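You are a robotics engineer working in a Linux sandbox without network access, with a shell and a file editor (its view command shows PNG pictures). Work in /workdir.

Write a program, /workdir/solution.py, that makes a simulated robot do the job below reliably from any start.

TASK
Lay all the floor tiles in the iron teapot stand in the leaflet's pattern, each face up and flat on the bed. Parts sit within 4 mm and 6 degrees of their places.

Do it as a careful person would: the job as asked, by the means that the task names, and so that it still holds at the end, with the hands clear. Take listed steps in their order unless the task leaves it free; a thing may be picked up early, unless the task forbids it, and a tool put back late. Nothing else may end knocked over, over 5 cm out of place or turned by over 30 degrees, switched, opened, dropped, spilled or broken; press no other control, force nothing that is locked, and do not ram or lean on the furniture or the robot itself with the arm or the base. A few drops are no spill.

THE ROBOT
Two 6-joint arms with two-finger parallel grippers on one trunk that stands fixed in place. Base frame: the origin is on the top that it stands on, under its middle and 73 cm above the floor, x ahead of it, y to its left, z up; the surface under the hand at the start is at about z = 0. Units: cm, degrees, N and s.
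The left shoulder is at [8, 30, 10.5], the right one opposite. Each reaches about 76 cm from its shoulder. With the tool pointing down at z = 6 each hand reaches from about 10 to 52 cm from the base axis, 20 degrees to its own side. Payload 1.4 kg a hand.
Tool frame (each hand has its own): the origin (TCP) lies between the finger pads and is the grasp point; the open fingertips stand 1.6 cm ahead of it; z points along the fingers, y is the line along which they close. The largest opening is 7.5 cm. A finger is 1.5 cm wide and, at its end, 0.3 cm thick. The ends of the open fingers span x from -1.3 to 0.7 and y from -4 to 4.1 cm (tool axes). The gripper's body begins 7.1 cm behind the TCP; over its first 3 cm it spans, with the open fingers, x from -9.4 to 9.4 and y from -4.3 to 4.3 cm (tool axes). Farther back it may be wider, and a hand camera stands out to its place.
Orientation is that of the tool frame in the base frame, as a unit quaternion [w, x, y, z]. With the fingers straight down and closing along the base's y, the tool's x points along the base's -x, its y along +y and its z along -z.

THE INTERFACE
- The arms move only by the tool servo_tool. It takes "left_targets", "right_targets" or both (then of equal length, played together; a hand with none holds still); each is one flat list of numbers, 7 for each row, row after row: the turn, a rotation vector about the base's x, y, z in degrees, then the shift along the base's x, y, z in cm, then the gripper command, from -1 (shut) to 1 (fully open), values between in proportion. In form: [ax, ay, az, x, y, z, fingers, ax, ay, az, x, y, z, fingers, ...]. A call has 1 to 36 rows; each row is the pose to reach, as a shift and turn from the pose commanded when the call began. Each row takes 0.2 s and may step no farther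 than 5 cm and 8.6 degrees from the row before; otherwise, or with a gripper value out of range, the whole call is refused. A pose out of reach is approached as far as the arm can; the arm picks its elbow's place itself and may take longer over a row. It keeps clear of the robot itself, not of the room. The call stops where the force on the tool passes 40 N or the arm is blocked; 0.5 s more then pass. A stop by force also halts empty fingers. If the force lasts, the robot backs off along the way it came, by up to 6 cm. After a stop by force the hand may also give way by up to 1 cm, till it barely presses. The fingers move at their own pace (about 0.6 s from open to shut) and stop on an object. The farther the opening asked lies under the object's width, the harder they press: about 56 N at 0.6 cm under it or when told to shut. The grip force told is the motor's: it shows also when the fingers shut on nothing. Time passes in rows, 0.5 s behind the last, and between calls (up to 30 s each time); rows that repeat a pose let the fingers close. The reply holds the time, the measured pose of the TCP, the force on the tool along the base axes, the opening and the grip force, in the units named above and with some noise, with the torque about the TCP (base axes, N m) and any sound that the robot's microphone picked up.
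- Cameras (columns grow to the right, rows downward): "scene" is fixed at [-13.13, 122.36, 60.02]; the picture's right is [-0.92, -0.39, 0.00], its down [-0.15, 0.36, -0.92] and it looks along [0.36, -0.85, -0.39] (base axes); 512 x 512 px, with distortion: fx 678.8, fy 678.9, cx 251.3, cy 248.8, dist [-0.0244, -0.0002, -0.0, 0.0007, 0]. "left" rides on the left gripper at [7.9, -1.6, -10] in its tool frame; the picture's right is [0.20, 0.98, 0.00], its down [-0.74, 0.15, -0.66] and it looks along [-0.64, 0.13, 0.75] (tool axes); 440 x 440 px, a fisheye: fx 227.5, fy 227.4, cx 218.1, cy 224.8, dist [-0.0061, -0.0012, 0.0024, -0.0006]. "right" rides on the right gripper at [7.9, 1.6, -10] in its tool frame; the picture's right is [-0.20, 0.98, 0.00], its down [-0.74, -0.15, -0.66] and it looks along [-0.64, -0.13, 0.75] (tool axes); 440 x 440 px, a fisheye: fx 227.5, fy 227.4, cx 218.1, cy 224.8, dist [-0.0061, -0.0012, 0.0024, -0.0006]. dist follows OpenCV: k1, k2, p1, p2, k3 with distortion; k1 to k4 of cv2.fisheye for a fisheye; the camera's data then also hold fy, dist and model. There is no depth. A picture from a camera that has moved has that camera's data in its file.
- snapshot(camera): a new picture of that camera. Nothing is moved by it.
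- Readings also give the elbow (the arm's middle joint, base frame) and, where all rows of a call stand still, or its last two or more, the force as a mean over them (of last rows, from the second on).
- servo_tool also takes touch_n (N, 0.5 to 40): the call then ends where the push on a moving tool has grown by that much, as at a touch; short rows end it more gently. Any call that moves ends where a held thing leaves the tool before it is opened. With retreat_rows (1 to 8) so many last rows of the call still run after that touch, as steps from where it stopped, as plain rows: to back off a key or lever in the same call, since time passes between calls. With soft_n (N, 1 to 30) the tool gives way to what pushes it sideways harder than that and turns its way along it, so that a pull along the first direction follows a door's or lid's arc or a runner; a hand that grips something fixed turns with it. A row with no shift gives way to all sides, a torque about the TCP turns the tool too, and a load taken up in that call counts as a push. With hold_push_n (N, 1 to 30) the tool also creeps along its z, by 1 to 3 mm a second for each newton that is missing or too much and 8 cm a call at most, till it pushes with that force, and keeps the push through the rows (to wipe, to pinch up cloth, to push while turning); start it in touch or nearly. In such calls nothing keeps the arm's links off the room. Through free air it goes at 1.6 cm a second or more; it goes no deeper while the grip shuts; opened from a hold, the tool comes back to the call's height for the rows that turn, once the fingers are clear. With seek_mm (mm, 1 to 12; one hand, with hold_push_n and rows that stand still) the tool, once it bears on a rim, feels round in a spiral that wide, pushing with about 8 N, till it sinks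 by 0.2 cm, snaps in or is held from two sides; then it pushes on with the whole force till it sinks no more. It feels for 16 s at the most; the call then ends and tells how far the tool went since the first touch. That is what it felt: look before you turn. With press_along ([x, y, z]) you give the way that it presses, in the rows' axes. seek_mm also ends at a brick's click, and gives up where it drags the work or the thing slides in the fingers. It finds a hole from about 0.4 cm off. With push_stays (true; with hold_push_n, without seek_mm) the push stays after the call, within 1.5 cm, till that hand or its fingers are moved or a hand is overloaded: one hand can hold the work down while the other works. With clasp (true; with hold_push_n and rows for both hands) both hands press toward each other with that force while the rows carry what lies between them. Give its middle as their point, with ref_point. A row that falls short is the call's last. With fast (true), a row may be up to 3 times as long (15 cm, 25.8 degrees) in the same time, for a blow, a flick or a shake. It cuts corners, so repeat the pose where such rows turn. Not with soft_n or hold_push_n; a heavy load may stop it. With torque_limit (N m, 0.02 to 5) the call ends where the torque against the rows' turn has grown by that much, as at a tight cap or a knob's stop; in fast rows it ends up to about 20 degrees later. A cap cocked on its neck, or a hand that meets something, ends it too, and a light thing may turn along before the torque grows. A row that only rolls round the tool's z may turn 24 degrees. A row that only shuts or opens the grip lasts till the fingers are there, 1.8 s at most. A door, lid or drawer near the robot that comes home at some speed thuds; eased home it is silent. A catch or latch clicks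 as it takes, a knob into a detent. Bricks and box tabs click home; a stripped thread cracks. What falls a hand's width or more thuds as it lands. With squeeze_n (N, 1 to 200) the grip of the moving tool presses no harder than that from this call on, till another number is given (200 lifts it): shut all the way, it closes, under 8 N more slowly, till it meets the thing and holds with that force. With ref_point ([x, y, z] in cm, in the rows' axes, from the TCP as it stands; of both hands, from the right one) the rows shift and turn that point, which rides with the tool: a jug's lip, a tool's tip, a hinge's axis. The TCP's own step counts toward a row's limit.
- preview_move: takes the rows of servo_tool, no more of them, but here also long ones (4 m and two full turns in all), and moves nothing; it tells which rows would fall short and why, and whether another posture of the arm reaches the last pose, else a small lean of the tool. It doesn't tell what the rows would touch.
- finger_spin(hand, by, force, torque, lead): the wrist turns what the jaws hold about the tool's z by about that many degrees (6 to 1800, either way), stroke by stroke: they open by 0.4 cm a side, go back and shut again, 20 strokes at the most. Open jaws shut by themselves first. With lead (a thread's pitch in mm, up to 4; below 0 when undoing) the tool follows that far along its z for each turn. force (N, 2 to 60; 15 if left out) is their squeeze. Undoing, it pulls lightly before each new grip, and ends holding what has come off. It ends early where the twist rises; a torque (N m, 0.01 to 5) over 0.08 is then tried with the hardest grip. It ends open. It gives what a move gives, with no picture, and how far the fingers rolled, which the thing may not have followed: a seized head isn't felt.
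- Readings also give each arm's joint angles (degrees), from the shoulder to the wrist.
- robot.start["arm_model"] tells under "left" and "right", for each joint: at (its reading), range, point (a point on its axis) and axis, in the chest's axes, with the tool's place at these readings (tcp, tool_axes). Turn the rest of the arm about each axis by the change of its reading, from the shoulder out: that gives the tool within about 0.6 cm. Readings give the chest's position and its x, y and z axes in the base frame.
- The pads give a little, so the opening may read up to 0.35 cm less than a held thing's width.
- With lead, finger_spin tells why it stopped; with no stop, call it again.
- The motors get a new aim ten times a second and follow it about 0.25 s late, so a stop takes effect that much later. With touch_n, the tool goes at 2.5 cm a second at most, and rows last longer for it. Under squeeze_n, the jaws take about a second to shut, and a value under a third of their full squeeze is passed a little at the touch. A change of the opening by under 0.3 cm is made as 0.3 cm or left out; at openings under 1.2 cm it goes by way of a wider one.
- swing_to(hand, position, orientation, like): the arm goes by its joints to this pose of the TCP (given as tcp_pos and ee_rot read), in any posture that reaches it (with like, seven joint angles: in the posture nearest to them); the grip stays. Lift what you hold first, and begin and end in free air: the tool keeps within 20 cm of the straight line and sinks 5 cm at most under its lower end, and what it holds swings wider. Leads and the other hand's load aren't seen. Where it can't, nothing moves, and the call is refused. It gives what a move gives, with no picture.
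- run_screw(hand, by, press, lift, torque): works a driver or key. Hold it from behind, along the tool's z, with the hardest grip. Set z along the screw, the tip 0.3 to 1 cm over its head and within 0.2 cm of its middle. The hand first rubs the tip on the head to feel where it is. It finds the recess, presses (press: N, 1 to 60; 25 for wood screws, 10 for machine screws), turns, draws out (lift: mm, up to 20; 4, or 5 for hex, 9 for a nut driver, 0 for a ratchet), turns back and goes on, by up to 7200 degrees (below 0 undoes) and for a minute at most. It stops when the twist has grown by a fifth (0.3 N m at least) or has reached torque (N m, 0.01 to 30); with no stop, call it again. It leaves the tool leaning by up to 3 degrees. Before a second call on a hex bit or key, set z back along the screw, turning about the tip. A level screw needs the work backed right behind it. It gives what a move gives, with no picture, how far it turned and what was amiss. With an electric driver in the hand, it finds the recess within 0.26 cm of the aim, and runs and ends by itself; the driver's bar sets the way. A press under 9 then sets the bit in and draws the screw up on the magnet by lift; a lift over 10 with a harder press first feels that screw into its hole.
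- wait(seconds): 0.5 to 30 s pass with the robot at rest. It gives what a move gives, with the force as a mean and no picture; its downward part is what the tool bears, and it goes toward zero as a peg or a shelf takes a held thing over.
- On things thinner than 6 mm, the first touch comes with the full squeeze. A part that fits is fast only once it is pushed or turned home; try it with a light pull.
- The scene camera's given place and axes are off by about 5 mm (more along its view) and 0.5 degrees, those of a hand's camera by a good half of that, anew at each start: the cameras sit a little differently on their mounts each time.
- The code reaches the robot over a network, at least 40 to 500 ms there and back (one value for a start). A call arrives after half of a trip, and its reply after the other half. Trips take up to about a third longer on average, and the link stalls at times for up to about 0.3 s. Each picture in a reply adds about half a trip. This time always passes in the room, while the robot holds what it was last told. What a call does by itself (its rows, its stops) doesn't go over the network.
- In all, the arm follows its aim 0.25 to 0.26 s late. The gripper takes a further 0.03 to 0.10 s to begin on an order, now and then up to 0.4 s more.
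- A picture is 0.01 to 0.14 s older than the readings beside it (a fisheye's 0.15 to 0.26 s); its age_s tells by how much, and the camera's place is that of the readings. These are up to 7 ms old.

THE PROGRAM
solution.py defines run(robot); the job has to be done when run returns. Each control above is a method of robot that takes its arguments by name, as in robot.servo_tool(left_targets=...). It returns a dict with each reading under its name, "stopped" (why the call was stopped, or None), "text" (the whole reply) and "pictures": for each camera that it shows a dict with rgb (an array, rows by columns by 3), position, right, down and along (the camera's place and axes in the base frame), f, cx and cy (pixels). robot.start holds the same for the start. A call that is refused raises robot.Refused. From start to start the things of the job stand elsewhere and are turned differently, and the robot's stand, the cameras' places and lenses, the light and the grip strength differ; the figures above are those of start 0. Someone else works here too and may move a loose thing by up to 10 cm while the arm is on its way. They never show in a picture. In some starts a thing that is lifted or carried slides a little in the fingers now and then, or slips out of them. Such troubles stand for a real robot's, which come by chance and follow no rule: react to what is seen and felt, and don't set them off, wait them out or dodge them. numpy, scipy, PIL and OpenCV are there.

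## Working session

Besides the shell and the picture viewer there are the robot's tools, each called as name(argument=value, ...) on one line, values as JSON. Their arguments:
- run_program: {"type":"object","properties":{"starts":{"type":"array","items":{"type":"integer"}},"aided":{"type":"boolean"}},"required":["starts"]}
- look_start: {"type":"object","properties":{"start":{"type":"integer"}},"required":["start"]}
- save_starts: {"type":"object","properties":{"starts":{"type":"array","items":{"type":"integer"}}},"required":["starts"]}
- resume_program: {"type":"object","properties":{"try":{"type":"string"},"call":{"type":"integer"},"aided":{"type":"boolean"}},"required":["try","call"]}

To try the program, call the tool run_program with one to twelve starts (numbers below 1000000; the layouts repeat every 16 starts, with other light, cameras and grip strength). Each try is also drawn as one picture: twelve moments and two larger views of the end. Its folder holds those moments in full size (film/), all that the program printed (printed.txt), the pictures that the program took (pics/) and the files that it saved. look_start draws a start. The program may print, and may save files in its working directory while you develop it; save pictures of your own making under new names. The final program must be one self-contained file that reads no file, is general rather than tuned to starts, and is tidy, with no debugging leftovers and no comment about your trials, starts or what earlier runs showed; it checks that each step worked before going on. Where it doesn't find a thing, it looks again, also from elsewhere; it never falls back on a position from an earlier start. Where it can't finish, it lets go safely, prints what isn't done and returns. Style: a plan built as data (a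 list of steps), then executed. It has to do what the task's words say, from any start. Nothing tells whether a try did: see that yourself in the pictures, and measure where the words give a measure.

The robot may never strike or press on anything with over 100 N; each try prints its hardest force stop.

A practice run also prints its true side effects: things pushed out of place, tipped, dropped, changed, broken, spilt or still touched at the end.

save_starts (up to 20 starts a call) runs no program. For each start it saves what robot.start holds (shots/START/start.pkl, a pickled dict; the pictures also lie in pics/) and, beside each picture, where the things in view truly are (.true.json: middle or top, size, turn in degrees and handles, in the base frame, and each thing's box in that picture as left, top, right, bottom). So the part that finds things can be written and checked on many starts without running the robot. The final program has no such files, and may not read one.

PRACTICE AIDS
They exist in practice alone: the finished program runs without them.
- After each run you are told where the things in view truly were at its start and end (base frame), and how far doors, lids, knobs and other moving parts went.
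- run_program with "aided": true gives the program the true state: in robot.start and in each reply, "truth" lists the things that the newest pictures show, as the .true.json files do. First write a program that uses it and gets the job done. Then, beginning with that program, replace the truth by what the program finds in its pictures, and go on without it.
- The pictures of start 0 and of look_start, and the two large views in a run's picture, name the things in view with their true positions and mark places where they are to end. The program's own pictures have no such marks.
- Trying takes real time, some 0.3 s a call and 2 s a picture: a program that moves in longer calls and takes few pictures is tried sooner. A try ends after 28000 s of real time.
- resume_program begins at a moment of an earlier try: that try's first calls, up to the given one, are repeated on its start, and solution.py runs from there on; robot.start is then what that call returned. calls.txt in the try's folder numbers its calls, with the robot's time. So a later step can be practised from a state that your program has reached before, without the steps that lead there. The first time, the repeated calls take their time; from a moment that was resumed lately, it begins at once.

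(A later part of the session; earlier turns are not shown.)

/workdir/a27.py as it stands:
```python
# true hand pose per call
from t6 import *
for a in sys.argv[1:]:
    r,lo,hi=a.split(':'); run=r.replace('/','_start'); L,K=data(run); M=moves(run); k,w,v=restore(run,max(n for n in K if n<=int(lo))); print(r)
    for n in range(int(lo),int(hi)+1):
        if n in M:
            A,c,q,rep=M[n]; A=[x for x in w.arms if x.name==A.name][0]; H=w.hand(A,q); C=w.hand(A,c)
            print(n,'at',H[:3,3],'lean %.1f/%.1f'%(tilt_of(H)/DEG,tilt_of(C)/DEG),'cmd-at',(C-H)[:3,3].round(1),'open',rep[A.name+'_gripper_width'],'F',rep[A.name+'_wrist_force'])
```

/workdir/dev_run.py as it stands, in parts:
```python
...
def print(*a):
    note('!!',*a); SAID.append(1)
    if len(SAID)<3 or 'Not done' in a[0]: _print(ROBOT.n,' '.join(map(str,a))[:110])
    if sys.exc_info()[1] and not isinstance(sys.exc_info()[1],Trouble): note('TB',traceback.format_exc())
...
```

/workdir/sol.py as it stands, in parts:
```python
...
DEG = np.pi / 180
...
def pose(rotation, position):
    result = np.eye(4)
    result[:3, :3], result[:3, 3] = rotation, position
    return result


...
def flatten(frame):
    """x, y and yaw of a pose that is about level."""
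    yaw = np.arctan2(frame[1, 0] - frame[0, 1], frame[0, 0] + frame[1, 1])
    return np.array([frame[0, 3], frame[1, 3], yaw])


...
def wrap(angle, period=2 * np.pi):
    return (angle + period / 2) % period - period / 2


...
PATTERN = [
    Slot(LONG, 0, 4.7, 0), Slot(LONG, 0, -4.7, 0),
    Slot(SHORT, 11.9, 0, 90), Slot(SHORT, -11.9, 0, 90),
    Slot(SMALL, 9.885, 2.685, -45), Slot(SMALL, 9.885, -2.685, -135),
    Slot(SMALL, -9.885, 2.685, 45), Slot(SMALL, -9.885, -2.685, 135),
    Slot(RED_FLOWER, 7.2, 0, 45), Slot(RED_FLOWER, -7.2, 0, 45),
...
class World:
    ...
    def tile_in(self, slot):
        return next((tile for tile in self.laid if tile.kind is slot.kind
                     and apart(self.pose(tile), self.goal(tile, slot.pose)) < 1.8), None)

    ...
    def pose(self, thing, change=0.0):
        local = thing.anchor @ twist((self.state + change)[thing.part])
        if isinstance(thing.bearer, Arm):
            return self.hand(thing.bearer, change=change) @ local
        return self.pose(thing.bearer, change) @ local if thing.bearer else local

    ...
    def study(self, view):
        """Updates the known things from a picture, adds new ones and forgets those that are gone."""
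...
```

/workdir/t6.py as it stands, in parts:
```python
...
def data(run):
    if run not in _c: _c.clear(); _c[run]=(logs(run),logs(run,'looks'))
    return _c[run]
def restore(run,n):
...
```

```bash
cd /workdir && cat src/60_motion.py src/90_plan.py; cat dev_run.py dev_log.py
```

```text
# ------------------------------------------------------------------------------------ moving

TRAVEL_HEIGHT = 5.2
ELBOW_ROOM = 29.3  # what a folded arm needs to turn round
DETOURS = [(34, 6), (26, 6), (21, 7), (18.5, 12), (26, 16)]  # the wrist's reach, the tips' height
# The arm as chains of balls: link, first and last centre in the link's frame, radius.
BALLS = [(0, (0, 0, 0), (0, 0, 26.4), 4.0), (1, (-5.8, 0, 1.4), (0, 0, 25.2), 3.8),
         (3, (0, 0, 0), (-5.2, 0, 0), 3.8), (4, (4.5, 0, 15), (4.5, 0, 11), 3.5),
         (4, (-1, 3, 9.6), (8.2, 3, 9.6), 1.4), (4, (-1, -3, 9.6), (8.2, -3, 9.6), 1.4),
         (4, (-7.8, -1.6, 11.2), (-7.8, 1.6, 11.2), 1.8)]


def chain(first, last, radius):
    """Rows of centre and radius of balls that overlap along a line."""
    centres = np.linspace(first, last, int(norm(np.subtract(last, first)) / radius) + 2)
    return np.c_[centres, np.full(len(centres), radius)]


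TRUNK = np.vstack([chain((-1.2, 0, 10.5), (-15.9, 0, 54.5), 2.5), chain((0, 0, 4), (0, 0, 8), 4.0),
                   [0, 0, 1, 5.4], chain((6, 30, 1), (6, 30, 6), 4.2), chain((6, -30, 1), (6, -30, 6), 4.2)])


def above(arm, hand):
    """The pose over this one in which a hand travels; higher far out, where the arm sags."""
    out = (hand[:3, 3] - arm.base) * [1, 1, 0]
    far = max(0, norm(out) - 42)
    return shift(max(TRAVEL_HEIGHT + 0.06 * far - hand[2, 3], 2) * Z - 0.025 * far * unit(out)) @ hand


class Mover:
    """Moves the hands to true poses, clear of everything that is known."""

    def __init__(self, world):
        self.world = world

    def other(self, arm):
        return next(other for other in self.world.arms if other is not arm)

    def joints_for(self, arm, target):
        """The joint angles that truly bring a hand to the pose, or None."""
        q = arm.solve(target)
        for _ in range(3):
            if not np.isnan(q).any():
                q = arm.solve(target @ inv(self.world.hand(arm, q)) @ arm.hand(q))
        return q if np.all((JOINT_LOW <= q) & (q <= JOINT_HIGH)) else None

    def balls(self, arm, q):
        links = [*arm.links(q)[:4], self.world.hand(arm, q)]
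        return np.vstack([chain(*apply(links[link], np.array(ends)), radius)
                          for link, *ends, radius in BALLS])

    def gauge(self, arm, ignore=()):
        """A function of joint angles and opening that tells how much room the arm has to spare."""
        world, other = self.world, self.other(arm)
        round_ones = np.vstack([TRUNK, self.balls(other, other.parked)])
        solids = [(np.array([[0, 0, 1, 0]]), 0.1)]
        solids += [(faces(raised(plate, 0, 3)), 0.2) for plate in FOOT_PLATES]
        load = [apply(inv(world.hand(arm)) @ world.pose(tile), tile.kind.corners)
                for tile in world.tiles if tile.bearer is arm and tile not in ignore]
        for thing in world.things:
            if thing not in ignore and thing.bearer is not arm:
                shapes = STAND_SOLIDS if thing.kind is STAND else [thing.kind.solid]
                solids += [(planes @ inv(world.pose(thing)), 0.15) for planes in shapes]
        if world.leaflet is not None:
            bases = apply(inv(world.leaflet), np.array([arm.base, other.base]))
            wall = np.array([[0, -1, 0, max(*LEAFLET[:, 1], *bases[:, 1] + ELBOW_ROOM)]])
            solids += [(planes @ inv(world.leaflet), 0.6) for planes in (faces(LEAFLET), wall)]

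        def room(q, opening):
            if q is None:
                return -np.inf
            cuts = np.hstack([finger_cuts(opening, side) for side in (1, -1)])
            tips = np.vstack([*cuts, *(cuts[1:] + cuts[:-1]) / 2, *load])
            tips, own = apply(world.hand(arm, q), tips), self.balls(arm, q)
            balls = np.vstack([own[4:] + [0, 0, 0, 0.7], np.c_[tips, 0 * tips[:, 0]]])
            centres, radii = balls[:, :3], balls[:, 3]
            spare = (norm(centres[:, None] - round_ones[:, :3], axis=2) - round_ones[:, 3]).min(1)
            spare = np.min([spare, *(outside(planes, centres) - margin for planes, margin in solids)], axis=0)
            by_upper_arm = norm(tips[:, None] - own[:6, :3], axis=2).min() - 6
            return min((spare - radii).min(), by_upper_arm, 2 * arm.own_room(q))
        return room

    def sweep(self, arm, start, end):
        """Joint angles along the way between two postures, the fingertips changing height evenly."""
        way = np.linspace(start, end, int(abs(end - start).sum() / (2.5 * DEG)) + 2)
        heights = np.array([arm.hand(q)[2, 3] for q in way])
        humps = heights - np.linspace(heights[0], heights[-1], len(way))
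        return np.array([q + self.by_shoulder(arm, q, hump) for q, hump in zip(way, humps)])

    def follow(self, arm, way):
        """Plays as few of these closely spaced postures as the limit on a row allows."""
        rows, hands = [arm.aim], [arm.hand(q) for q in way]
        for hand, ahead in zip(hands, hands[1:]):
            step = untwist(inv(rows[-1]) @ ahead)
            if norm(step[:3]) > 3.5 or norm(step[3:]) > 8 * DEG:
                rows.append(hand)
        arm.play(rows[1:] + [hands[-1]] * 3)

    def route(self, arm, opening, end, *onward):
        """The simplest way to a posture that has room, provided that the arm can then go onward."""
        start, gauge = arm.commanded(), self.gauge(arm)

        def room(q):
            return gauge(q + stiction(q) * SHOULDER, opening)
        enough = min(0.3, room(start) - 0.3, room(end) - 0.3)
        most, best = -np.inf, None
        for stops in [[], *([arm.posture(q[0], out, up, roll=q[5]) for q in (start, end)]
                            for out, up in DETOURS)]:
            stops = [start, *stops, end]
            way = np.vstack([self.sweep(arm, a, b) for a, b in zip(stops, stops[1:])])
            most, best = max((most, best), (min(map(room, way)), way), key=itemgetter(0))
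            if most >= enough:
                break
        obstacles = ["robot's body"] + ["other arm"] * int(self.other(arm).is_parked)
        coarse = [*best[::len(best) // 24 + 1], end]
        if most < min(enough, -0.5) or any(arm.balks_at([*coarse, last], opening, obstacles)
                                           for last in onward or [end]):
            raise NoWay(f"the {arm.name} arm has no free way")
        return best

    def gets_to(self, arm, opening, *hands):
        """Whether a hand can come down to the first of these poses and pass through the others."""
        try:
            self.route(arm, opening, *(self.reach(arm, hand) for hand in (above(arm, hands[0]), *hands)))
        except NoWay:
            return False
        return True

    def swing(self, arm, end):
        self.follow(arm, self.route(arm, min(max(arm.grip, arm.opening), OPEN), end))

    def reach(self, arm, target):
        q = self.joints_for(arm, target)
        if q is None:
            raise NoWay(f"a pose is out of the {arm.name} arm's reach")
        return q

    def travel(self, arm, target):
        """Brings a hand to a pose in free air, with the other arm out of the way."""
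        self.park(self.other(arm))
        self.swing(arm, self.reach(arm, target))

    def park(self, arm):
        if not arm.is_parked:
            self.rise(arm)
            self.swing(arm, arm.parked)

    def find_aim(self, arm, q):
        """Learns where the motors really aim, from where the hand comes to rest in free air."""
        for _ in range(2):
            arm.rock(q)
            arm.aim, arm.adrift = arm.hand(arm.joints), False

    def regain(self, arm):
        """Takes charge again of an arm that fell short of its aim."""
        if arm.overbent:
            q = np.maximum(arm.commanded(), JOINT_LOW + 6 * DEG * np.eye(6)[2])
            arm.raise_elbow(q + self.by_shoulder(arm, q, arm.hand(q)[2, 3] - 12))
        self.park(self.other(arm))
        self.swing(arm, arm.posture(0, 28, 12))
        self.find_aim(arm, arm.commanded())

    def glide(self, arm, end, pace=1.0):
        """Moves the commanded pose straight to its end, by the pace in each row."""
        arm.play(between(arm.aim, end, pace, 5 * DEG) + [end] * 2)

    def trail(self, arm, way):
        """Follows joint angles closely, by leading each moving joint by what it will trail."""
        lead = 0.8 * stiction(arm.joints) * np.clip((way[-1] - arm.joints) / (0.3 * DEG), -1, 1)
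        arm.play([arm.hand(q + lead) for q in [*way, way[-1]]])

    def by_shoulder(self, arm, q, down):
        """The turn of the shoulder that lowers a hand by so much."""
        return SHOULDER * down / (apart(arm.hand(q), shift(arm.base)) - SHOULDER_OUT)

    def sink(self, arm, down):
        """Lowers a hand till it is borne, by the shoulder alone: friction holds the other joints."""
        q = arm.commanded() + stiction(arm.joints) * SHOULDER
        arm.play([arm.hand(q + self.by_shoulder(arm, q, part)) for part in np.linspace(0, down, 5)])
        for _ in range(5):
            before = arm.joints[1]
            q[1] = before + 1.3 * stiction(q)[1] + 0.45 * DEG
            arm.play([arm.hand(q)])
            if arm.joints[1] - before < 0.15 * DEG:
                return

    def alight(self, arm, target):
        """Sets a hand, or what it holds, gently down on the table."""
        q = self.reach(arm, target)
        q = q - self.by_shoulder(arm, q, 1.6)
        self.glide(arm, arm.hand(q))
        arm.rock(q)
        self.sink(arm, 2.2)
        arm.play([arm.hand(arm.joints - 0.1 * stiction(arm.joints) * SHOULDER)])

    def unload(self, arm):
        """Raises a hand just off what bears it."""
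        start, q = arm.joints, arm.commanded()
        for lead in np.arange(0.7, 2.0, 0.13):
            q[1] = (start - lead * stiction(start) - self.by_shoulder(arm, start, 0.2))[1]
            arm.play([arm.hand(q)])
            if (arm.hand(arm.joints) - arm.hand(start))[2, 3] > 0.2:
                return

    def slide(self, arm, frame, goal):
        """Moves a frame that rides with a hand sideways to its goal; friction holds the height."""
        q, riding = arm.joints, inv(self.world.hand(arm)) @ frame

        def miss(change):
            return flatten(inv(goal) @ self.world.hand(arm, arm.joints + change @ SIDEWAYS) @ riding)
        for gain in (1.0, 0.8, 0.8):
            left = miss(np.zeros(3))
            if norm(left * [1, 1, 4]) < 0.05:
                return
            q = q - gain * solve(slope(miss, 3), left) @ SIDEWAYS
            arm.rock(q, (1, 0, 0, 1, 1, 1))

    def shove(self, arm, stroke):
        """Moves a hand along a stroke against something heavy, leading it by ever more."""
        start, along = self.world.hand(arm), unit(stroke)
        for _ in range(35):
            gone = (self.world.hand(arm) - start)[:3, 3] @ along
            if gone > norm(stroke) or apart(arm.aim, arm.hand(arm.joints)) > 12:
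                return
            q = self.reach(arm, shift((gone + 0.6) * along - 0.03 * Z) @ start)
            arm.play([arm.hand(arm.commanded() + q - arm.joints)])

    def lift_off(self, arm):
        """Lifts a hand, at first by the shoulder alone, to the height at which it travels."""
        q = self.joints_for(arm, above(arm, self.world.hand(arm)))
        start = arm.joints - stiction(arm.joints) * SHOULDER
        arm.play([arm.hand(start - self.by_shoulder(arm, start, up)) for up in (0, 0, 0.3, 0.6, 0.9, 1.2, 1.2)])
        self.glide(arm, arm.hand(start - self.by_shoulder(arm, start, 4.5) if q is None
                                 else q - stiction(q) * SHOULDER))

    def rise(self, arm):
        if self.world.hand(arm)[2, 3] < TRAVEL_HEIGHT - 0.7:
            self.lift_off(arm)

    def settle(self, arm, q, across, up, limit=0.55):
        """Brings a hand to rest within these distances of a posture, if friction allows."""
        self.glide(arm, arm.hand(q))
        miss = np.zeros(6)
        for leniency in np.linspace(1, 2, 8):
            arm.rock(q)
            before, miss = miss, untwist(inv(arm.aim) @ arm.hand(arm.joints))
            if min(norm(before[:3]), norm(miss[:3])) > limit:
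                arm.adrift = True
                raise Trouble(f"the {arm.name} hand doesn't get to its place")
            arm.aim = arm.aim @ twist(miss * 0.7 / max(1, norm(miss[:3]) / 0.5))
            if norm(miss[:2]) < leniency * across and abs(miss[2]) < leniency * up:
                return


# ------------------------------------------------------------------------------------ the plan

@dataclass
class Step:
    what: str
    action: object
    arguments: tuple = ()
    tries: int = 16


PLAN = [
    Step("find the stand, the leaflet and the tiles", Worker.survey, tries=3),
    Step("fetch the far tiles", Worker.gather, tries=20),
    *(Step(f"lay the {slot}", Worker.lay, (slot,)) for slot in PATTERN),
    Step("check the whole pattern", Worker.inspect, tries=4),
]
LAST_STEP = Step("take the hands away", Worker.clear_hands, tries=3)


def carry_out(worker, step):
    for attempt in range(step.tries):
        worker.choose.setbacks = attempt
        try:
            if attempt and step is not LAST_STEP:
                worker.recover()
            step.action(worker, *step.arguments)
            return True
        except Exception as trouble:  # whatever it is, the hands have to end up safe
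            print(f"{step.what}: {trouble}")
    return False


def run(robot):
    worker = Worker(robot)
    for number, step in enumerate(PLAN):
        if not carry_out(worker, step):
            print("Not done:", "; ".join(left.what for left in PLAN[number:]))
            break
    if not carry_out(worker, LAST_STEP):
        print("Not done:", LAST_STEP.what)
import traceback,sys
np.set_printoptions(precision=2,suppress=True,linewidth=200)
def six(T): return untwist(T)/[1,1,1,DEG,DEG,DEG]
TRACE=[]; SAID=[]
_print=print
def note(*a): TRACE.append(f'{ROBOT.n:4d} '+' '.join(str(x) for x in a))
def print(*a):
    note('!!',*a); SAID.append(1)
    if len(SAID)<3 or 'Not done' in a[0]: _print(ROBOT.n,' '.join(map(str,a))[:110])
    if sys.exc_info()[1] and not isinstance(sys.exc_info()[1],Trouble): note('TB',traceback.format_exc())
def _desc(w,t): return f'{t.kind.name} {flatten(w.pose(t))/[1,1,DEG]}'
def _err(w,t,F=None):
    S=inv(w.pose(w.stand))@(w.pose(t) if F is None else F); s=min([s for s in PATTERN if s.kind is t.kind.proper],key=lambda s:apart(s.pose,S))
    return np.r_[(S-s.aim)[:3,3],tilt_of(S)/DEG,wrap(flatten(inv(s.pose)@S)[2],t.kind.period)/DEG]
def _hook(cls,name,before=None,after=None):
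    f=getattr(cls,name)
    def g(s,*a,**k):
        if before: note(name,before(s,*a))
        r=f(s,*a,**k)
        if after: note('  '+name,after(s,r,*a))
        return r
    setattr(cls,name,g)
_hook(Worker,'take',lambda s,t,g:f'{_desc(s.world,t)} {g.arm.name} {g.degrees} {g.tilt}',lambda s,r,t,g:f'{six(g.pose()@inv(s.hand_for(t,np.eye(4))))} open {g.arm.opening}')
_hook(Worker,'push',lambda s,p:f'{_desc(s.world,p.thing)} {p.arm.name} tilt {tilt_of(p.start)/DEG:.0f} {p.stroke}')
_hook(Worker,'set_aside',lambda s,c:flatten(c.goal)/[1,1,DEG])
_hook(Worker,'confirm',lambda s,t:_desc(s.world,t),lambda s,r,t:_desc(s.world,t) if t in s.world.things else 'GONE')
_hook(Worker,'check_hold',None,lambda s,r,t:f'{_err(s.world,t)} slip {s.world.state[t.part]/[1,1,1,DEG,DEG,DEG]}')
_hook(Worker,'let_go',None,lambda s,r,t,b=None:f'{_err(s.world,t) if b else ""}')
_in=lambda s,q: _err(s.world,s.world.tile_in(q)) if s.world.tile_in(q) else None
_hook(Worker,'set_right',lambda s,q:f'{q.kind.name} {_in(s,q)}',lambda s,r,q:_in(s,q))
_hook(Worker,'nudge',None,lambda s,r,p:f'True {p.stroke}')
_hook(Worker,'rescue',lambda s,t:_desc(s.world,t))
_hook(Worker,'search_near',lambda s,p:p)
_hook(Seeker,'best_pose',None,lambda s,r,p,*a:f'{s.kind.name} merit {r[0]:.2f} {flatten(r[1])/[1,1,DEG]} z {r[1][2,3]:.2f} tilt {tilt_of(r[1])/DEG:.0f}'+' check'*len(a))
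_hook(Seeker,'enter',None,lambda s,r,F:f'{_desc(s.world,s.tile)} z {F[2,3]:.1f} tilt {tilt_of(F)/DEG:.0f}'+(f' back {s.tile.back} {s.unlike_back(F,1):.3f} {s.unlike_back(F,-1):.3f}' if s.tile.back else ''))
_hook(Chooser,'leaning',None,lambda s,r,t,h:None if r is None else f'{r[:3,3]} q {s.mover.reach(t.bearer,r)/DEG}')
_hook(Chooser,'meeting',None,lambda s,r,t,h:f'{r[:3,3]} '+' '.join(str(s.mover.reach(a,r@h[a])//DEG) for a in h))
_hook(Worker,'hand_over',None,lambda s,r,t:t.bearer.opening)
def _held(m,a): return [f'{_err(m.world,t)} lag {(a.commanded()-a.joints)/DEG}' for t in m.world.tiles if t.bearer is a]
for _n in ('slide','sink','unload'): _hook(Mover,_n,None,lambda s,r,a,*b:_held(s,a))
_hook(Worker,'hover',None,lambda s,r,t,g,h:f'goal {_err(s.world,t,g())}')
_hook(Worker,'inspect',None,lambda s,r:' '.join('%.1f,%.1f,%.1f'%tuple(_in(s,q)[[0,1,4]]*[10,10,1]) for q in PATTERN))
_hook(World,'learn',None,lambda s,r,v:f'{len(s.things)} leaflet {s.leaflet_score:.2f} '+'; '.join(_desc(s,t)+str(t.trust) for t in s.things))
_run=run
def run(robot):
    global ROBOT
    ROBOT=Logged(robot)
    try: _run(ROBOT)
    finally:
        _print('real',round(time.time()-ROBOT.t0),'cpu',round(time.process_time())); open('trace.txt','w').write('\n'.join(TRACE)+'\n'); ROBOT.save()
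_hook(Mover,'shove',lambda s,a,st:f'{_desc(s.world,s.world.stand)} {st} from {s.world.hand(a)[:3,3]}'); _hook(Worker,'find_stand',None,lambda s,r:_desc(s.world,s.world.stand))
import pickle, time, copy
class Logged:
    def __init__(s,r): s.r=r; s.start=r.start; s.Refused=r.Refused; s.log=[('start',{},r.start,None)]; s.n=0; s.t0=time.time()
    def __getattr__(s,name):
        def f(**kw):
            s.n+=1
            if s.n>2600: raise SystemExit('too long')
            try: rep=getattr(s.r,name)(**kw)
            except s.Refused as e: s.log.append((name,kw,{'text':'REFUSED '+str(e)},None)); raise
            s.log.append((name,kw,rep,None)); s.last=rep; return rep
        return f
    def save(s):
        for name,x in (('log',s.log),('looks',LOOKS)):
            b=pickle.dumps(x)
            for i in range(0,len(b),30000000): open(f'{name}.{i//30000000:02d}.part','wb').write(b[i:i+30000000])
LOOKS={}
_look=World.look
def _logged_look(w,arm):
    ref=lambda b: b.name if isinstance(b,Arm) else w.things.index(b) if b in w.things else None
    LOOKS[w.robot.n+1]=dict(state=w.state.copy(),spread=w.spread.copy(),leaflet=w.leaflet,arm=arm.name,last=[w.last_joints[a] for a in w.arms],
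        arms=[(a.joints,a.aim,a.opening,a.grip) for a in w.arms],things=[(t.kind.name,t.part,ref(t.bearer),t.anchor,t.trust,t.nearest) for t in w.things])
    return _look(w,arm)
World.look=_logged_look
```

```bash
cd /workdir && cat tr.py ov.py a31.py at.py; python3 tr.py 028/120 | tail -40
```

```text
# compact trace: one line per tile
import sys,re
for run in sys.argv[1:]:
    out=''
    for l in open(f'runs/{run.replace("/","_start")}/trace.txt'):
        if not l[:4].strip().isdigit(): out+='\n'+l.rstrip()[:150] if 'solution' in l or not l.startswith(' ') else ''; continue
        n,w=l.split()[:2]; v=[float(x) for x in re.findall(r'-?\d+\.\d*',l)]
        f=lambda k=3: ','.join(f'{10*x:.1f}' if i<2 else f'{10*x:.0f}' for i,x in enumerate(v[:k]))
        if l[5:9]=='take': out+=f'\n{n} {l.split()[2][:5]} {" ".join(l.split()[-3:])[0]}{l.split()[-1]}:'; ins=False
        elif w=='check_hold': slip=v[5:]; out+=' SLIP'+str(slip) if max(map(abs,slip[:3]))>.1 or max(map(abs,slip[3:]))>1.5 else ''; last=f()
        elif w=='hover': out+=f' goal {f(2)}'; ins=True
        elif w in('sink','unload','slide') and v and ins: out+=f' {w[:2]} {f()}'
        elif w=='let_go': out+=f' | {last} => {f(2)} {v[4]:.1f}' if v else ' ok'
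        elif w=='push': out+=f'\n{n} push {l.split()[2][:5]} {v[0]:.0f},{v[1]:.0f} t{l.split("tilt")[1].split()[0]} {v[-3]:.0f},{v[-2]:.0f}'
        elif w=='confirm' and l[5]==' ': out+=f' [c {l.split()[2][:5]} '+(f'{v[0]:.1f},{v[1]:.1f}]' if v else ']')
        elif w in('!!','nudge'): out+=f' [{n} {" ".join(l.split(":",1)[-1].split()[(w=="nudge"):])[:90]}]'
        elif w=='inspect': out+='\n'+l.strip()
    print(run,out)
# overlay of estimates after studying given looks: ov.py RUN:n1,n2
from t6 import *
ims=[]
for a in sys.argv[1:]:
    r,ns=a.split(':'); run=r.replace('/','_start')
    for n in map(int,ns.split(',')):
        k,w,v=restore(run,n); w.study(v); im=cv2.resize(np.uint8(255*(v.rgb/255)**.8),None,fx=1.25,fy=1.25,interpolation=cv2.INTER_CUBIC)
        for t in w.things:
            for p in v.pixels(apply(w.pose(t),t.kind.border))[::2]:
                if 0<p[0]<440 and 0<p[1]<440: cv2.circle(im,tuple(np.rint((p+.5)*1.25-.5).astype(int)),0,(0,0,255) if t.seen_in is v else (255,0,0),-1)
        cv2.putText(im,f'{r[4:]}:{n}',(2,12),0,.4,(255,0,0)); ims.append(im[:420])
sheet(ims,'v/a.png',3,1)
import sys,lib0,numpy as np,cv2
run,ns=sys.argv[1].split(':'); L=lib0.logs(run)
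x0,y0,x1,y1=map(int,sys.argv[2].split(',')) if len(sys.argv)>2 else (0,0,440,440)
ims=[]
for n in map(int,ns.split(',')):
    p=list(L[n][2]['pictures'].values())[0]; im=np.ascontiguousarray(p['rgb'][y0:y1,x0:x1]).copy()
    cv2.putText(im,str(n),(2,12),0,.4,(255,0,0),1); ims.append(im)
lib0.sheet(ims,'v/a.png',int(sys.argv[4]) if len(sys.argv)>4 else 4,float(sys.argv[3]) if len(sys.argv)>3 else 1)
# crops around a world point in given looks: at.py RUN:x,y,z:lo:hi[:r]
from t6 import *
ims=[]
for a in sys.argv[1:]:
    r,p,lo,hi,*R=a.split(':'); run=r.replace('/','_start'); R=int(R[0]) if R else 50
    for n in [n for n in data(run)[1] if int(lo)<=n<=int(hi)][:int(os.environ.get('N',3))]:
        k,w,v=restore(run,n); v.camera=w.camera(v); c=v.pixels(np.array([eval(p)],float))[0].clip(R,440-R).astype(int)
        im=cv2.resize(np.uint8(255*(v.rgb[c[1]-R:c[1]+R,c[0]-R:c[0]+R]/255)**.75),(220,220),interpolation=cv2.INTER_CUBIC); cv2.putText(im,f'{r[4:]}:{n}',(2,12),0,.4,(255,0,0)); ims.append(im)
sheet(ims,'v/a.png',6,1)
028/120  [c large 52.0,-0.8] [c short 39.8,-72.9] [c large 52.3,-1.0]
57 short r25: ok
84 large l-25: ok
114 long r0: goal 0.0,-1.8 si 0.7,-0.2,0 un 0.6,-1.2,2 sl -0.3,0.1,2 | -0.2,0.1,2 => -0.1,-0.9 -0.2
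174 push long 9,-45 t35 4,-4 [178 the right hand can't come down to a long border]
208 push long 9,-45 t20 5,0
223 long r-12: goal -0.0,1.8 si 0.5,3.0,-0 un -0.4,2.0,3 sl -0.6,-0.5,3 sl 0.1,0.4,3 | 0.4,0.6,3 => 1.0,1.5 0.0
270 short r0: goal 0.5,0.0 si 0.2,1.0,-0 un -0.1,-0.4,4 sl -0.1,-0.4,4 SLIP[-0.01, -0.0, -0.12, 0.81, 1.72, -0.08] | 0.0,-0.6,2 => 0.6,-0.9 0.0
306 short r0: goal -0.2,0.0 si -0.2,0.9,1 un 0.5,-0.8,4 sl -0.1,-0.7,4 | -0.1,-0.6,4 => -0.1,-0.7 0.0
343 small r0: goal -1.6,-3.1 si -2.9,0.5,5 un -2.4,-1.4,7 sl 0.3,-0.2,7 | 0.4,-0.3,7 => -0.5,-1.2 1.7
380 small r0: goal -2.2,2.7 si -1.6,4.6,6 un -1.2,3.2,9 sl -0.1,0.2,8 | -0.7,0.2,9 => -1.4,0.2 0.2
416 small r0: goal 1.8,-2.6 si 3.3,-0.9,5 un 3.3,-1.4,8 sl 0.0,-0.3,8 | -0.3,-0.5,8 => 0.0,-0.1 -1.2
459 small r12: goal 1.8,2.7 si 2.8,3.9,7 un 1.7,3.8,10 sl 0.1,0.4,10 | -0.0,0.4,10 => -0.2,0.4 -0.0
497 red r0: SLIP[0.03, -0.01, -0.11, 0.47, -4.31, 0.13] SLIP[0.03, -0.01, -0.1, 0.31, -4.3, 0.05] goal -3.3,0.2 si -3.1,2.7,1 SLIP[0.03, -0.01, -0.1, 0.22, -4.27, -0.02] un -3.8,2.0,4 sl -0.2,0.6,4 SLIP[0.03, -0.01, -0.09, 0.17, -4.28, -0.08] | -0.1,0.7,4 => -0.8,0.4 -0.2
538 red r-12: goal 1.8,-0.1 si 3.7,2.5,0 un 2.9,2.0,4 sl 0.3,-0.2,3 | 0.6,-0.2,3 => 2.5,1.3 -0.7
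584 large r0: goal -2.6,-1.4 si -3.6,0.9,5 un -3.2,-0.6,8 sl -1.5,-0.1,8 sl -0.2,-0.0,8 | -0.4,0.2,8 => -1.2,-1.3 0.2
637 large r0: goal -2.5,0.8 si -2.4,2.7,6 un -2.7,0.5,10 sl 0.5,-0.1,10 | 0.3,0.1,10 => 0.0,-0.1 0.3
678 large r0: SLIP[0.07, -0.0, -0.21, -0.56, -1.41, -0.32] SLIP[0.09, -0.01, -0.21, -0.29, -0.73, -0.66] goal 3.7,-0.8 si 3.6,1.0,4 SLIP[0.1, -0.01, -0.2, -0.39, -0.93, -0.66] un 3.5,-0.2,7 sl 0.1,0.1,7 SLIP[0.09, -0.01, -0.21, -0.48, -0.83, -0.64] | -0.4,0.5,7 => 0.1,0.9 -0.3
731 large r0: goal 2.3,0.8 si 2.3,3.6,5 un 2.5,2.3,8 sl -0.2,-0.1,9 | -0.8,-0.3,9 => -1.0,-0.7 -0.8
776 blue r0: SLIP[-0.01, 0.0, -0.04, -0.33, -3.65, -0.16] SLIP[-0.01, 0.0, -0.04, -0.43, -3.7, -0.18] goal -0.6,-0.9 si -0.3,0.7,7 SLIP[-0.01, 0.0, -0.04, -0.48, -3.73, -0.2] un -0.7,-0.8,11 sl 0.4,-0.2,11 SLIP[-0.01, 0.0, -0.04, -0.53, -3.74, -0.22] si -0.2,1.9,6 | -0.4,-0.2,11 => -0.7,1.4 0.1 [c small 31.9,-44.5] [c short 34.2,-22.4] [832 not right: large triangle at (3.6, -1.82)] [c small 31.9,-44.5] [c short 34.2,-22.4] [843 not right: large triangle at (3.6, -1.82)] [c small 31.9,-44.5] [c short 34.2,-22.4] [854 not right: large triangle at (3.6, -1.82)] [c small 31.9,-44.5] [c short 34.2,-22.4] [865 not right: large triangle at (3.6, -1.82)] [865 check the whole pattern]
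```

```bash
cd /workdir && cat t6.py; cat > a37.py <<'E'
# history of laid tiles' estimates in the stand frame: a37.py RUN:lo:hi [slot numbers]
from t6 import *
r,lo,hi=sys.argv[1].split(':'); run=r.replace('/','_start'); which=[int(x) for x in sys.argv[2].split(',')]
for n in [n for n in data(run)[1] if int(lo)<=n<=int(hi)]:
    k,w,v=restore(run,n); w.study(v); o=f'{n}'
    for i in which:
        s=PATTERN[i]; t=w.tile_in(s)
        if t:
            S=inv(w.pose(w.stand))@w.pose(t); e=(S-s.pose)[:2,3]*10
            o+=f' | {e[0]:4.1f} {e[1]:4.1f} {wrap(flatten(inv(s.pose)@S)[2],t.kind.period)/DEG:4.1f}'+('*' if t.seen_in is v else ' ')
        else: o+=' |      -         '
    print(o)
E
python3 a37.py 028/120:530:835 8,10,11,4,5,14
```

```text
# restore world before look n
from t1 import *
import pickle
KINDS={k.name:k for k in (STAND,*TILES,*(o for t in TILES for o in list(t.overturned())[::-1]))}
_c={}
def data(run):
    if run not in _c: _c.clear(); _c[run]=(logs(run),logs(run,'looks'))
    return _c[run]
def restore(run,n):
    L,K=data(run); d=K[n]; k=Worker(Fake(L[0][2])); w=k.world
    w.state,w.spread,w.leaflet=d['state'].copy(),d['spread'].copy(),d['leaflet']
    for a,s,l in zip(w.arms,d['arms'],d['last']): a.joints,a.aim,a.opening,a.grip=s; w.last_joints[a]=l
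    w.things=[Thing(KINDS[t[0]],t[1],None,t[3],t[4],None,t[5]) for t in d['things']]
    A={a.name:a for a in w.arms}
    for t,s in zip(w.things,d['things']): t.bearer=A[s[2]] if s[2] in A else None if s[2] is None else w.things[s[2]]
    a=A[d['arm']]; v=View(a,w.lenses[a],L[n][2]['pictures'][a.name]['rgb']); k.choose.note_table(); w.counted=True
    return k,w,v
def moves(run):
    "per servo call: n, arm name, commanded joints, measured joints"
    L=data(run)[0]; r=Fake(L[0][2]); arms=[Arm(r,'left',1),Arm(r,'right',-1)]; out={}
    for n,(name,kw,rep,_) in enumerate(L):
        for a in arms:
            k=a.name+'_targets'
            if k in kw and name=='servo_tool' and 'stopped' in rep:
                row=np.array(kw[k][-7:]); t=a.aim@inv(TCP_TO_HAND); a.read(rep)
                a.aim=pose(turn(row[:3]*DEG)[:3,:3]@t[:3,:3],t[:3,3]+row[3:6])@TCP_TO_HAND
                out[n]=(a,a.commanded(),a.joints,rep)
                if rep['stopped'] or 'out of reach' in rep['text']: a.aim=a.hand(a.joints)
    return out
533 |      -          |      -          |      -          |  0.7  0.4  2.0* |  1.7 -1.8 -0.7* |      -         
538 |  0.3  0.4 -0.2* |      -          |      -          |  1.0  0.6  0.9* |  1.7 -2.0 -0.2* |      -         
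542 |  0.1  0.2 -0.1* |      -          |      -          |  0.9  0.5  0.7* |  1.6 -2.2 -0.2* |      -         
547 |  0.0  0.2 -0.1* |      -          |      -          |  0.9  0.4  0.7* |  1.6 -2.2 -0.2* |      -         
552 |  0.0  0.3 -0.2* |      -          |      -          |  0.9  0.5  0.6* |  1.6 -2.2 -0.2  |      -         
556 |  0.1  0.3 -0.2* |      -          |      -          |  0.9  0.5  0.6* |  1.6 -2.2 -0.2  |      -         
559 |  0.1  0.3 -0.2* |      -          |      -          |  1.0  0.5  0.6* |  1.6 -2.2 -0.2  |      -         
566 |  0.2  0.3 -0.1* |      -          |      -          |  1.3  0.6  0.6* |  1.6 -2.2 -0.2  |      -         
576 |  0.1  0.3 -0.1* |      -          |      -          |  1.3  0.6  0.6* |  1.6 -2.2 -0.2  |      -         
581 |  0.0  0.4 -0.3* |      -          |      -          |  1.0  0.7  0.4* |  1.9 -2.0 -0.2* |      -         
588 |  0.2  0.4 -0.3* |      -          |      -          |  1.0  0.7  0.5* |  1.8 -2.0 -0.2* |      -         
594 |  0.2  0.4 -0.2* |      -          |      -          |  0.9  0.7  0.5  |  1.7 -1.9 -0.1* |      -         
599 |  0.1  0.2 -0.4* |      -          |      -          |  0.8  0.6  0.5* |  1.7 -2.0 -0.1  |      -         
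606 |  0.1  0.1 -0.5* |      -          |      -          |  0.8  0.5  0.5* |  1.7 -2.1 -0.1  |      -         
612 |  0.1  0.1 -0.4  |      -          |      -          |  0.4  0.4  0.2* |  1.7 -2.1 -0.1  |      -         
618 | -0.0 -0.3 -0.2* |      -          |      -          |  0.5  0.5  0.3* |  1.7 -2.1 -0.1  |      -         
620 | -0.0 -0.5  0.3* |      -          |      -          |  0.5  0.6  0.3* |  1.7 -2.1 -0.1  |      -         
625 |  0.1 -0.2 -0.4* | -0.5 -0.3  0.3* |      -          |  0.7  0.4  0.3* |  1.4 -2.3  0.3* |      -         
628 |  0.0 -0.1 -0.4* | -0.5 -0.3  0.2* |      -          |  0.9  0.3  0.3* |  1.5 -2.2 -0.1* |      -         
631 |  0.1 -0.1 -0.3* | -0.4 -0.3  0.2* |      -          |  0.9  0.4  0.4* |  1.6 -2.2  0.0* |      -         
634 |  0.1 -0.1 -0.3* | -0.4 -0.3  0.2* |      -          |  0.9  0.3  0.4* |  1.6 -2.3  0.0* |      -         
641 |  0.1 -0.1 -0.3  | -0.4 -0.3  0.1  |      -          |  0.9  0.3  0.4  |  1.6 -2.3  0.0  |      -         
647 |  0.1 -0.1 -0.3  | -0.4 -0.3  0.1  |      -          |  0.9  0.3  0.4  |  1.6 -2.3  0.0  |      -         
652 |  0.1 -0.1 -0.3* | -0.5 -0.3  0.2* |      -          |  0.9  0.3  0.3* |  1.6 -2.3 -0.0* |      -         
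656 |  0.2 -0.1 -0.3* | -0.4 -0.3  0.2* |      -          |  1.0  0.2  0.3* |  1.6 -2.3 -0.0* |      -         
661 |  0.2 -0.1 -0.3  | -0.1 -0.4  0.2* |      -          |  1.0  0.2  0.3  |  1.8 -2.3 -0.0* |      -         
670 |  0.3 -0.2 -0.2* | -0.1 -0.4  0.2* |      -          |  1.0  0.2  0.3  |  1.9 -2.2 -0.0* |      -         
675 |  0.7 -0.2 -0.4* |  0.0 -0.4  0.2* |  0.7 -1.1  0.3* |  1.2  0.7  0.5* |  2.2 -2.3 -0.1* |      -         
682 |  0.7 -0.2 -0.4  |  0.0 -0.4  0.2  |  0.7 -1.1  0.3  |  1.2  0.7  0.5  |  2.2 -2.3 -0.1  |      -         
688 |  0.7 -0.2 -0.4  |  0.0 -0.4  0.2  |  0.7 -1.1  0.3  |  1.2  0.7  0.5  |  2.2 -2.3 -0.1  |      -         
693 |  0.6 -0.2 -0.5* |  0.9 -1.4  0.1* |  0.6 -1.1  0.2  |  1.1  0.8  0.5* |  2.0 -2.4 -0.1* |      -         
698 |  0.7 -0.3 -0.6* |  1.1 -1.5 -0.1* |  0.7 -1.2  0.2  |  1.2  0.8  0.5* |  2.1 -2.4 -0.2* |      -         
703 |  0.7 -0.5 -0.8* |  1.1 -1.4  0.2* |  0.7 -1.2  0.2  |  1.2  0.8  0.5  |  2.1 -2.5 -0.2  |      -         
714 |  0.6 -0.6 -0.8* |  1.1 -1.4  0.4* |  0.7 -1.2  0.2  |  1.2  0.8  0.5  |  2.1 -2.5 -0.2  |      -         
719 |  0.7 -0.3 -0.6* |  0.9 -1.1  0.3* |  0.4 -1.2  0.4* |  1.4  0.2  0.7* |  2.0 -2.6 -0.1* |      -         
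722 |  0.8 -0.2 -0.4* |  0.4 -0.7  0.2* |  0.6 -1.0  0.2* |  1.6  0.1  0.3* |  2.2 -2.5 -0.2* |      -         
725 |  0.6 -0.2 -0.3* |  0.2 -0.6  0.1* |  0.5 -1.0  0.2* |  1.4  0.2  0.4* |  2.0 -2.4 -0.3* |      -         
728 |  0.5 -0.1 -0.3* |  0.1 -0.6  0.1* |  0.5 -1.1  0.2* |  1.4  0.2  0.4  |  2.0 -2.4 -0.3  |      -         
735 |  0.5 -0.1 -0.3  |  0.1 -0.6  0.1  |  0.5 -1.1  0.2  |  1.4  0.2  0.4  |  2.0 -2.4 -0.3  |      -         
741 |  0.5 -0.1 -0.3  |  0.1 -0.6  0.1  |  0.5 -1.1  0.2  |  1.4  0.2  0.4  |  2.0 -2.4 -0.3  |      -         
746 |  0.5 -0.1 -0.3* |  0.0 -0.6  0.1  |  0.5 -1.1  0.2* |  1.4  0.2  0.4  |  1.9 -2.4 -0.2* |      -         
750 |  0.5 -0.1 -0.3* |  0.0 -0.6  0.1  |  0.5 -1.1  0.2* |  1.3  0.2  0.4  |  1.9 -2.4 -0.2* |      -         
755 |  0.6 -0.1 -0.3* |  0.0 -0.6  0.1  |  0.5 -1.3  0.1* |  1.3  0.2  0.4  |  1.9 -2.4 -0.2  |      -         
762 |  0.6  0.0 -0.2* |  0.0 -0.5  0.1  |  0.5 -1.3  0.0* |  1.4  0.2  0.4  |  1.9 -2.4 -0.1* |      -         
767 |  0.7 -0.1 -0.2* | -0.3 -0.2  0.1* |  0.6 -1.3  0.0* |  1.2  0.6  0.1* |  1.9 -2.5 -0.3* |      -         
770 |  0.8 -0.1 -0.3* |  0.0 -0.5  0.0* |  0.7 -1.2  0.1* |  1.3  0.6  0.2  |  2.2 -2.5 -0.3* |      -         
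773 |  0.7 -0.1 -0.2* | -0.1 -0.4  0.1* |  0.6 -1.1  0.2* |  1.2  0.5  0.3* |  2.1 -2.4 -0.3  |      -         
776 |  0.6 -0.0 -0.3* | -0.1 -0.4  0.1* |  0.7 -1.1  0.1* |  1.1  0.5  0.3  |  2.1 -2.4 -0.3  |      -         
780 |  0.6  0.0 -0.3* | -0.1 -0.4  0.1  |  0.6 -1.1  0.1* |  1.1  0.5  0.3* |  2.0 -2.4 -0.3* |      -         
791 |  0.6  0.0 -0.3  | -0.1 -0.4  0.1  |  0.6 -1.1  0.1  |  1.1  0.5  0.3  |  2.0 -2.4 -0.3  |      -         
796 |  0.6  0.1 -0.2* | -0.2 -0.4  0.1* |  0.6 -1.1  0.1* |  1.2  0.3  0.5* |  2.0 -2.4 -0.3* |      -         
802 |  0.5  0.0 -0.2* | -0.1 -0.4  0.1* |  0.6 -1.1  0.1* |  1.3  0.3  0.5* |  2.0 -2.4 -0.2* |      -         
806 |  0.4  0.1 -0.2* | -0.0 -0.3 -0.0* |  0.3 -1.1  0.1* |  1.4  0.3  0.6* |  2.1 -2.4 -0.1* |      -         
816 |  0.5  0.2 -0.2* |  0.0 -0.4  0.0* |  0.5 -1.1  0.1* |  1.4  0.3  0.5* |  2.2 -2.4 -0.1* |      -         
826 |  2.4  1.1 -0.1* |  1.0  0.6 -0.0* |  0.5 -1.1  0.1  |  1.7  0.7  0.0* |  1.7 -2.6 -0.2* | -0.7  1.4  0.1*
829 |  2.4  1.1 -0.1  |  1.0  0.6 -0.0* |  6.6 -2.7 -0.1* |  1.7  0.7  0.0  |  1.7 -2.6 -0.2  | -0.6  1.5  0.1*
832 |  2.4  1.5 -0.0* |  1.0  0.8  0.0* |  7.3 -1.8 -0.4* |  1.6  0.9  0.1* |  1.4 -2.2 -0.3* | -0.6  1.6  0.2*
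835 |  2.5  1.6  0.0* |  1.1  0.9  0.0* |  6.9 -2.2 -0.1* |  1.7  1.0  0.1* |  1.5 -2.1 -0.3* | -0.5  1.6  0.2*
```

```bash
cd /workdir && python3 a27.py 028/120:800:826; python3 a31.py 028/120:816,826,829,835 0,0,440,440 1.6 2
```

```text
028/120
800 at [ 34.9  -34.39   4.06] lean 2.8/2.6 cmd-at [ 0.1 -0.   0.2] open 4.96 F [0.4, -0.3, -2.0]
801 at [ 34.8  -34.53   4.24] lean 2.5/2.5 cmd-at [0.2 0.1 0.1] open 4.96 F [0.6, 0.2, -0.9]
803 at [ 34.56 -34.44   3.27] lean 4.5/5.2 cmd-at [ 0.   0.1 -0.5] open 4.96 F [-2.5, 0.0, 0.6]
804 at [ 34.46 -34.44   2.92] lean 5.2/5.9 cmd-at [ 0.   0.1 -0.5] open 4.96 F [-0.5, 0.0, 0.4]
805 at [ 34.48 -34.45   2.9 ] lean 5.2/6.6 cmd-at [-0.1  0.1 -0.8] open 4.96 F [-1.7, 0.3, 2.6]
807 at [ 34.51 -34.42   2.9 ] lean 5.0/3.8 cmd-at [ 0.2 -0.   0.6] open 4.96 F [4.0, -1.2, -1.0]
808 at [ 34.5  -34.41   2.92] lean 5.0/3.7 cmd-at [ 0.3 -0.   0.6] open 4.96 F [2.5, -1.7, -1.8]
809 at [ 34.55 -34.43   2.99] lean 4.8/3.6 cmd-at [ 0.2 -0.   0.6] open 4.96 F [2.2, -1.1, -1.2]
810 at [ 34.54 -34.43   3.  ] lean 4.8/3.5 cmd-at [ 0.3 -0.   0.7] open 4.96 F [2.6, -1.0, -0.7]
811 at [ 34.53 -34.43   3.01] lean 4.8/3.4 cmd-at [ 0.3 -0.   0.8] open 4.96 F [2.4, 0.1, -1.4]
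812 at [ 34.54 -34.44   3.12] lean 4.6/3.3 cmd-at [ 0.3 -0.   0.7] open 4.96 F [2.3, -1.3, -1.4]
813 at [ 34.6  -34.49   3.3 ] lean 4.1/3.1 cmd-at [0.3 0.  0.6] open 4.96 F [3.1, -0.1, -0.6]
814 at [ 34.61 -34.52   3.3 ] lean 4.2/4.1 cmd-at [0.1 0.1 0.2] open 4.96 F [1.2, -0.3, -0.5]
815 at [ 34.54 -34.38   3.33] lean 4.4/4.3 cmd-at [0.1 0.1 0.1] open 4.96 F [0.5, -0.1, -1.9]
817 at [ 34.57 -34.43   3.33] lean 4.3/5.7 cmd-at [-0.2  0.2 -0.6] open 4.96 F [0.0, 0.9, 1.7]
818 at [ 34.48 -34.4    3.13] lean 4.8/6.1 cmd-at [-0.1  0.2 -0.6] open 4.96 F [0.3, 0.0, 1.2]
819 at [ 34.38 -34.38   2.89] lean 5.3/6.5 cmd-at [-0.1  0.1 -0.5] open 4.96 F [0.0, 0.3, 0.9]
820 at [ 34.36 -34.37   2.82] lean 5.5/6.9 cmd-at [-0.1  0.2 -0.7] open 4.96 F [0.5, 0.5, 2.2]
821 at [ 34.35 -34.38   2.82] lean 5.4/7.1 cmd-at [-0.2  0.2 -0.8] open 4.96 F [-0.2, -0.1, 2.7]
822 at [ 34.54 -34.28   2.85] lean 5.3/7.1 cmd-at [-0.3  0.1 -0.8] open 5.66 F [1.3, -0.2, 3.6]
823 at [ 34.9  -34.39   4.16] lean 2.8/2.7 cmd-at [0.2 0.  0.7] open 5.66 F [1.7, -0.9, -1.6]
824 at [ 34.4  -34.27   5.41] lean 4.2/4.3 cmd-at [0.4 0.  0.4] open 5.66 F [-2.3, 0.8, -1.2]
825 at [ 34.5  -34.3    5.58] lean 4.1/4.3 cmd-at [0.3 0.1 0.3] open 7.46 F [-3.0, 1.5, -1.9]Traceback (most recent call last):
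  File "/workdir/a31.py", line 2, in <module>
    run,ns=sys.argv[1].split(':'); L=lib0.logs(run)
                                     ~~~~~~~~~^^^^^
  File "/workdir/lib0.py", line 13, in logs
    return pickle.loads(b''.join(open(f,'rb').read() for f in sorted(glob.glob(f'runs/{run}/{name}.*part')+glob.glob(f'runs/{run}/{name}.pkl'))))
           ~~~~~~~~~~~~^^^^^^^^^^^^^^^^^^^^^^^^^^^^^^^^^^^^^^^^^^^^^^^^^^^^^^^^^^^^^^^^^^^^^^^^^^^^^^^^^^^^^^^^^^^^^^^^^^^^^^^^^^^^^^^^^^^^^^^^^^
EOFError: Ran out of input
```

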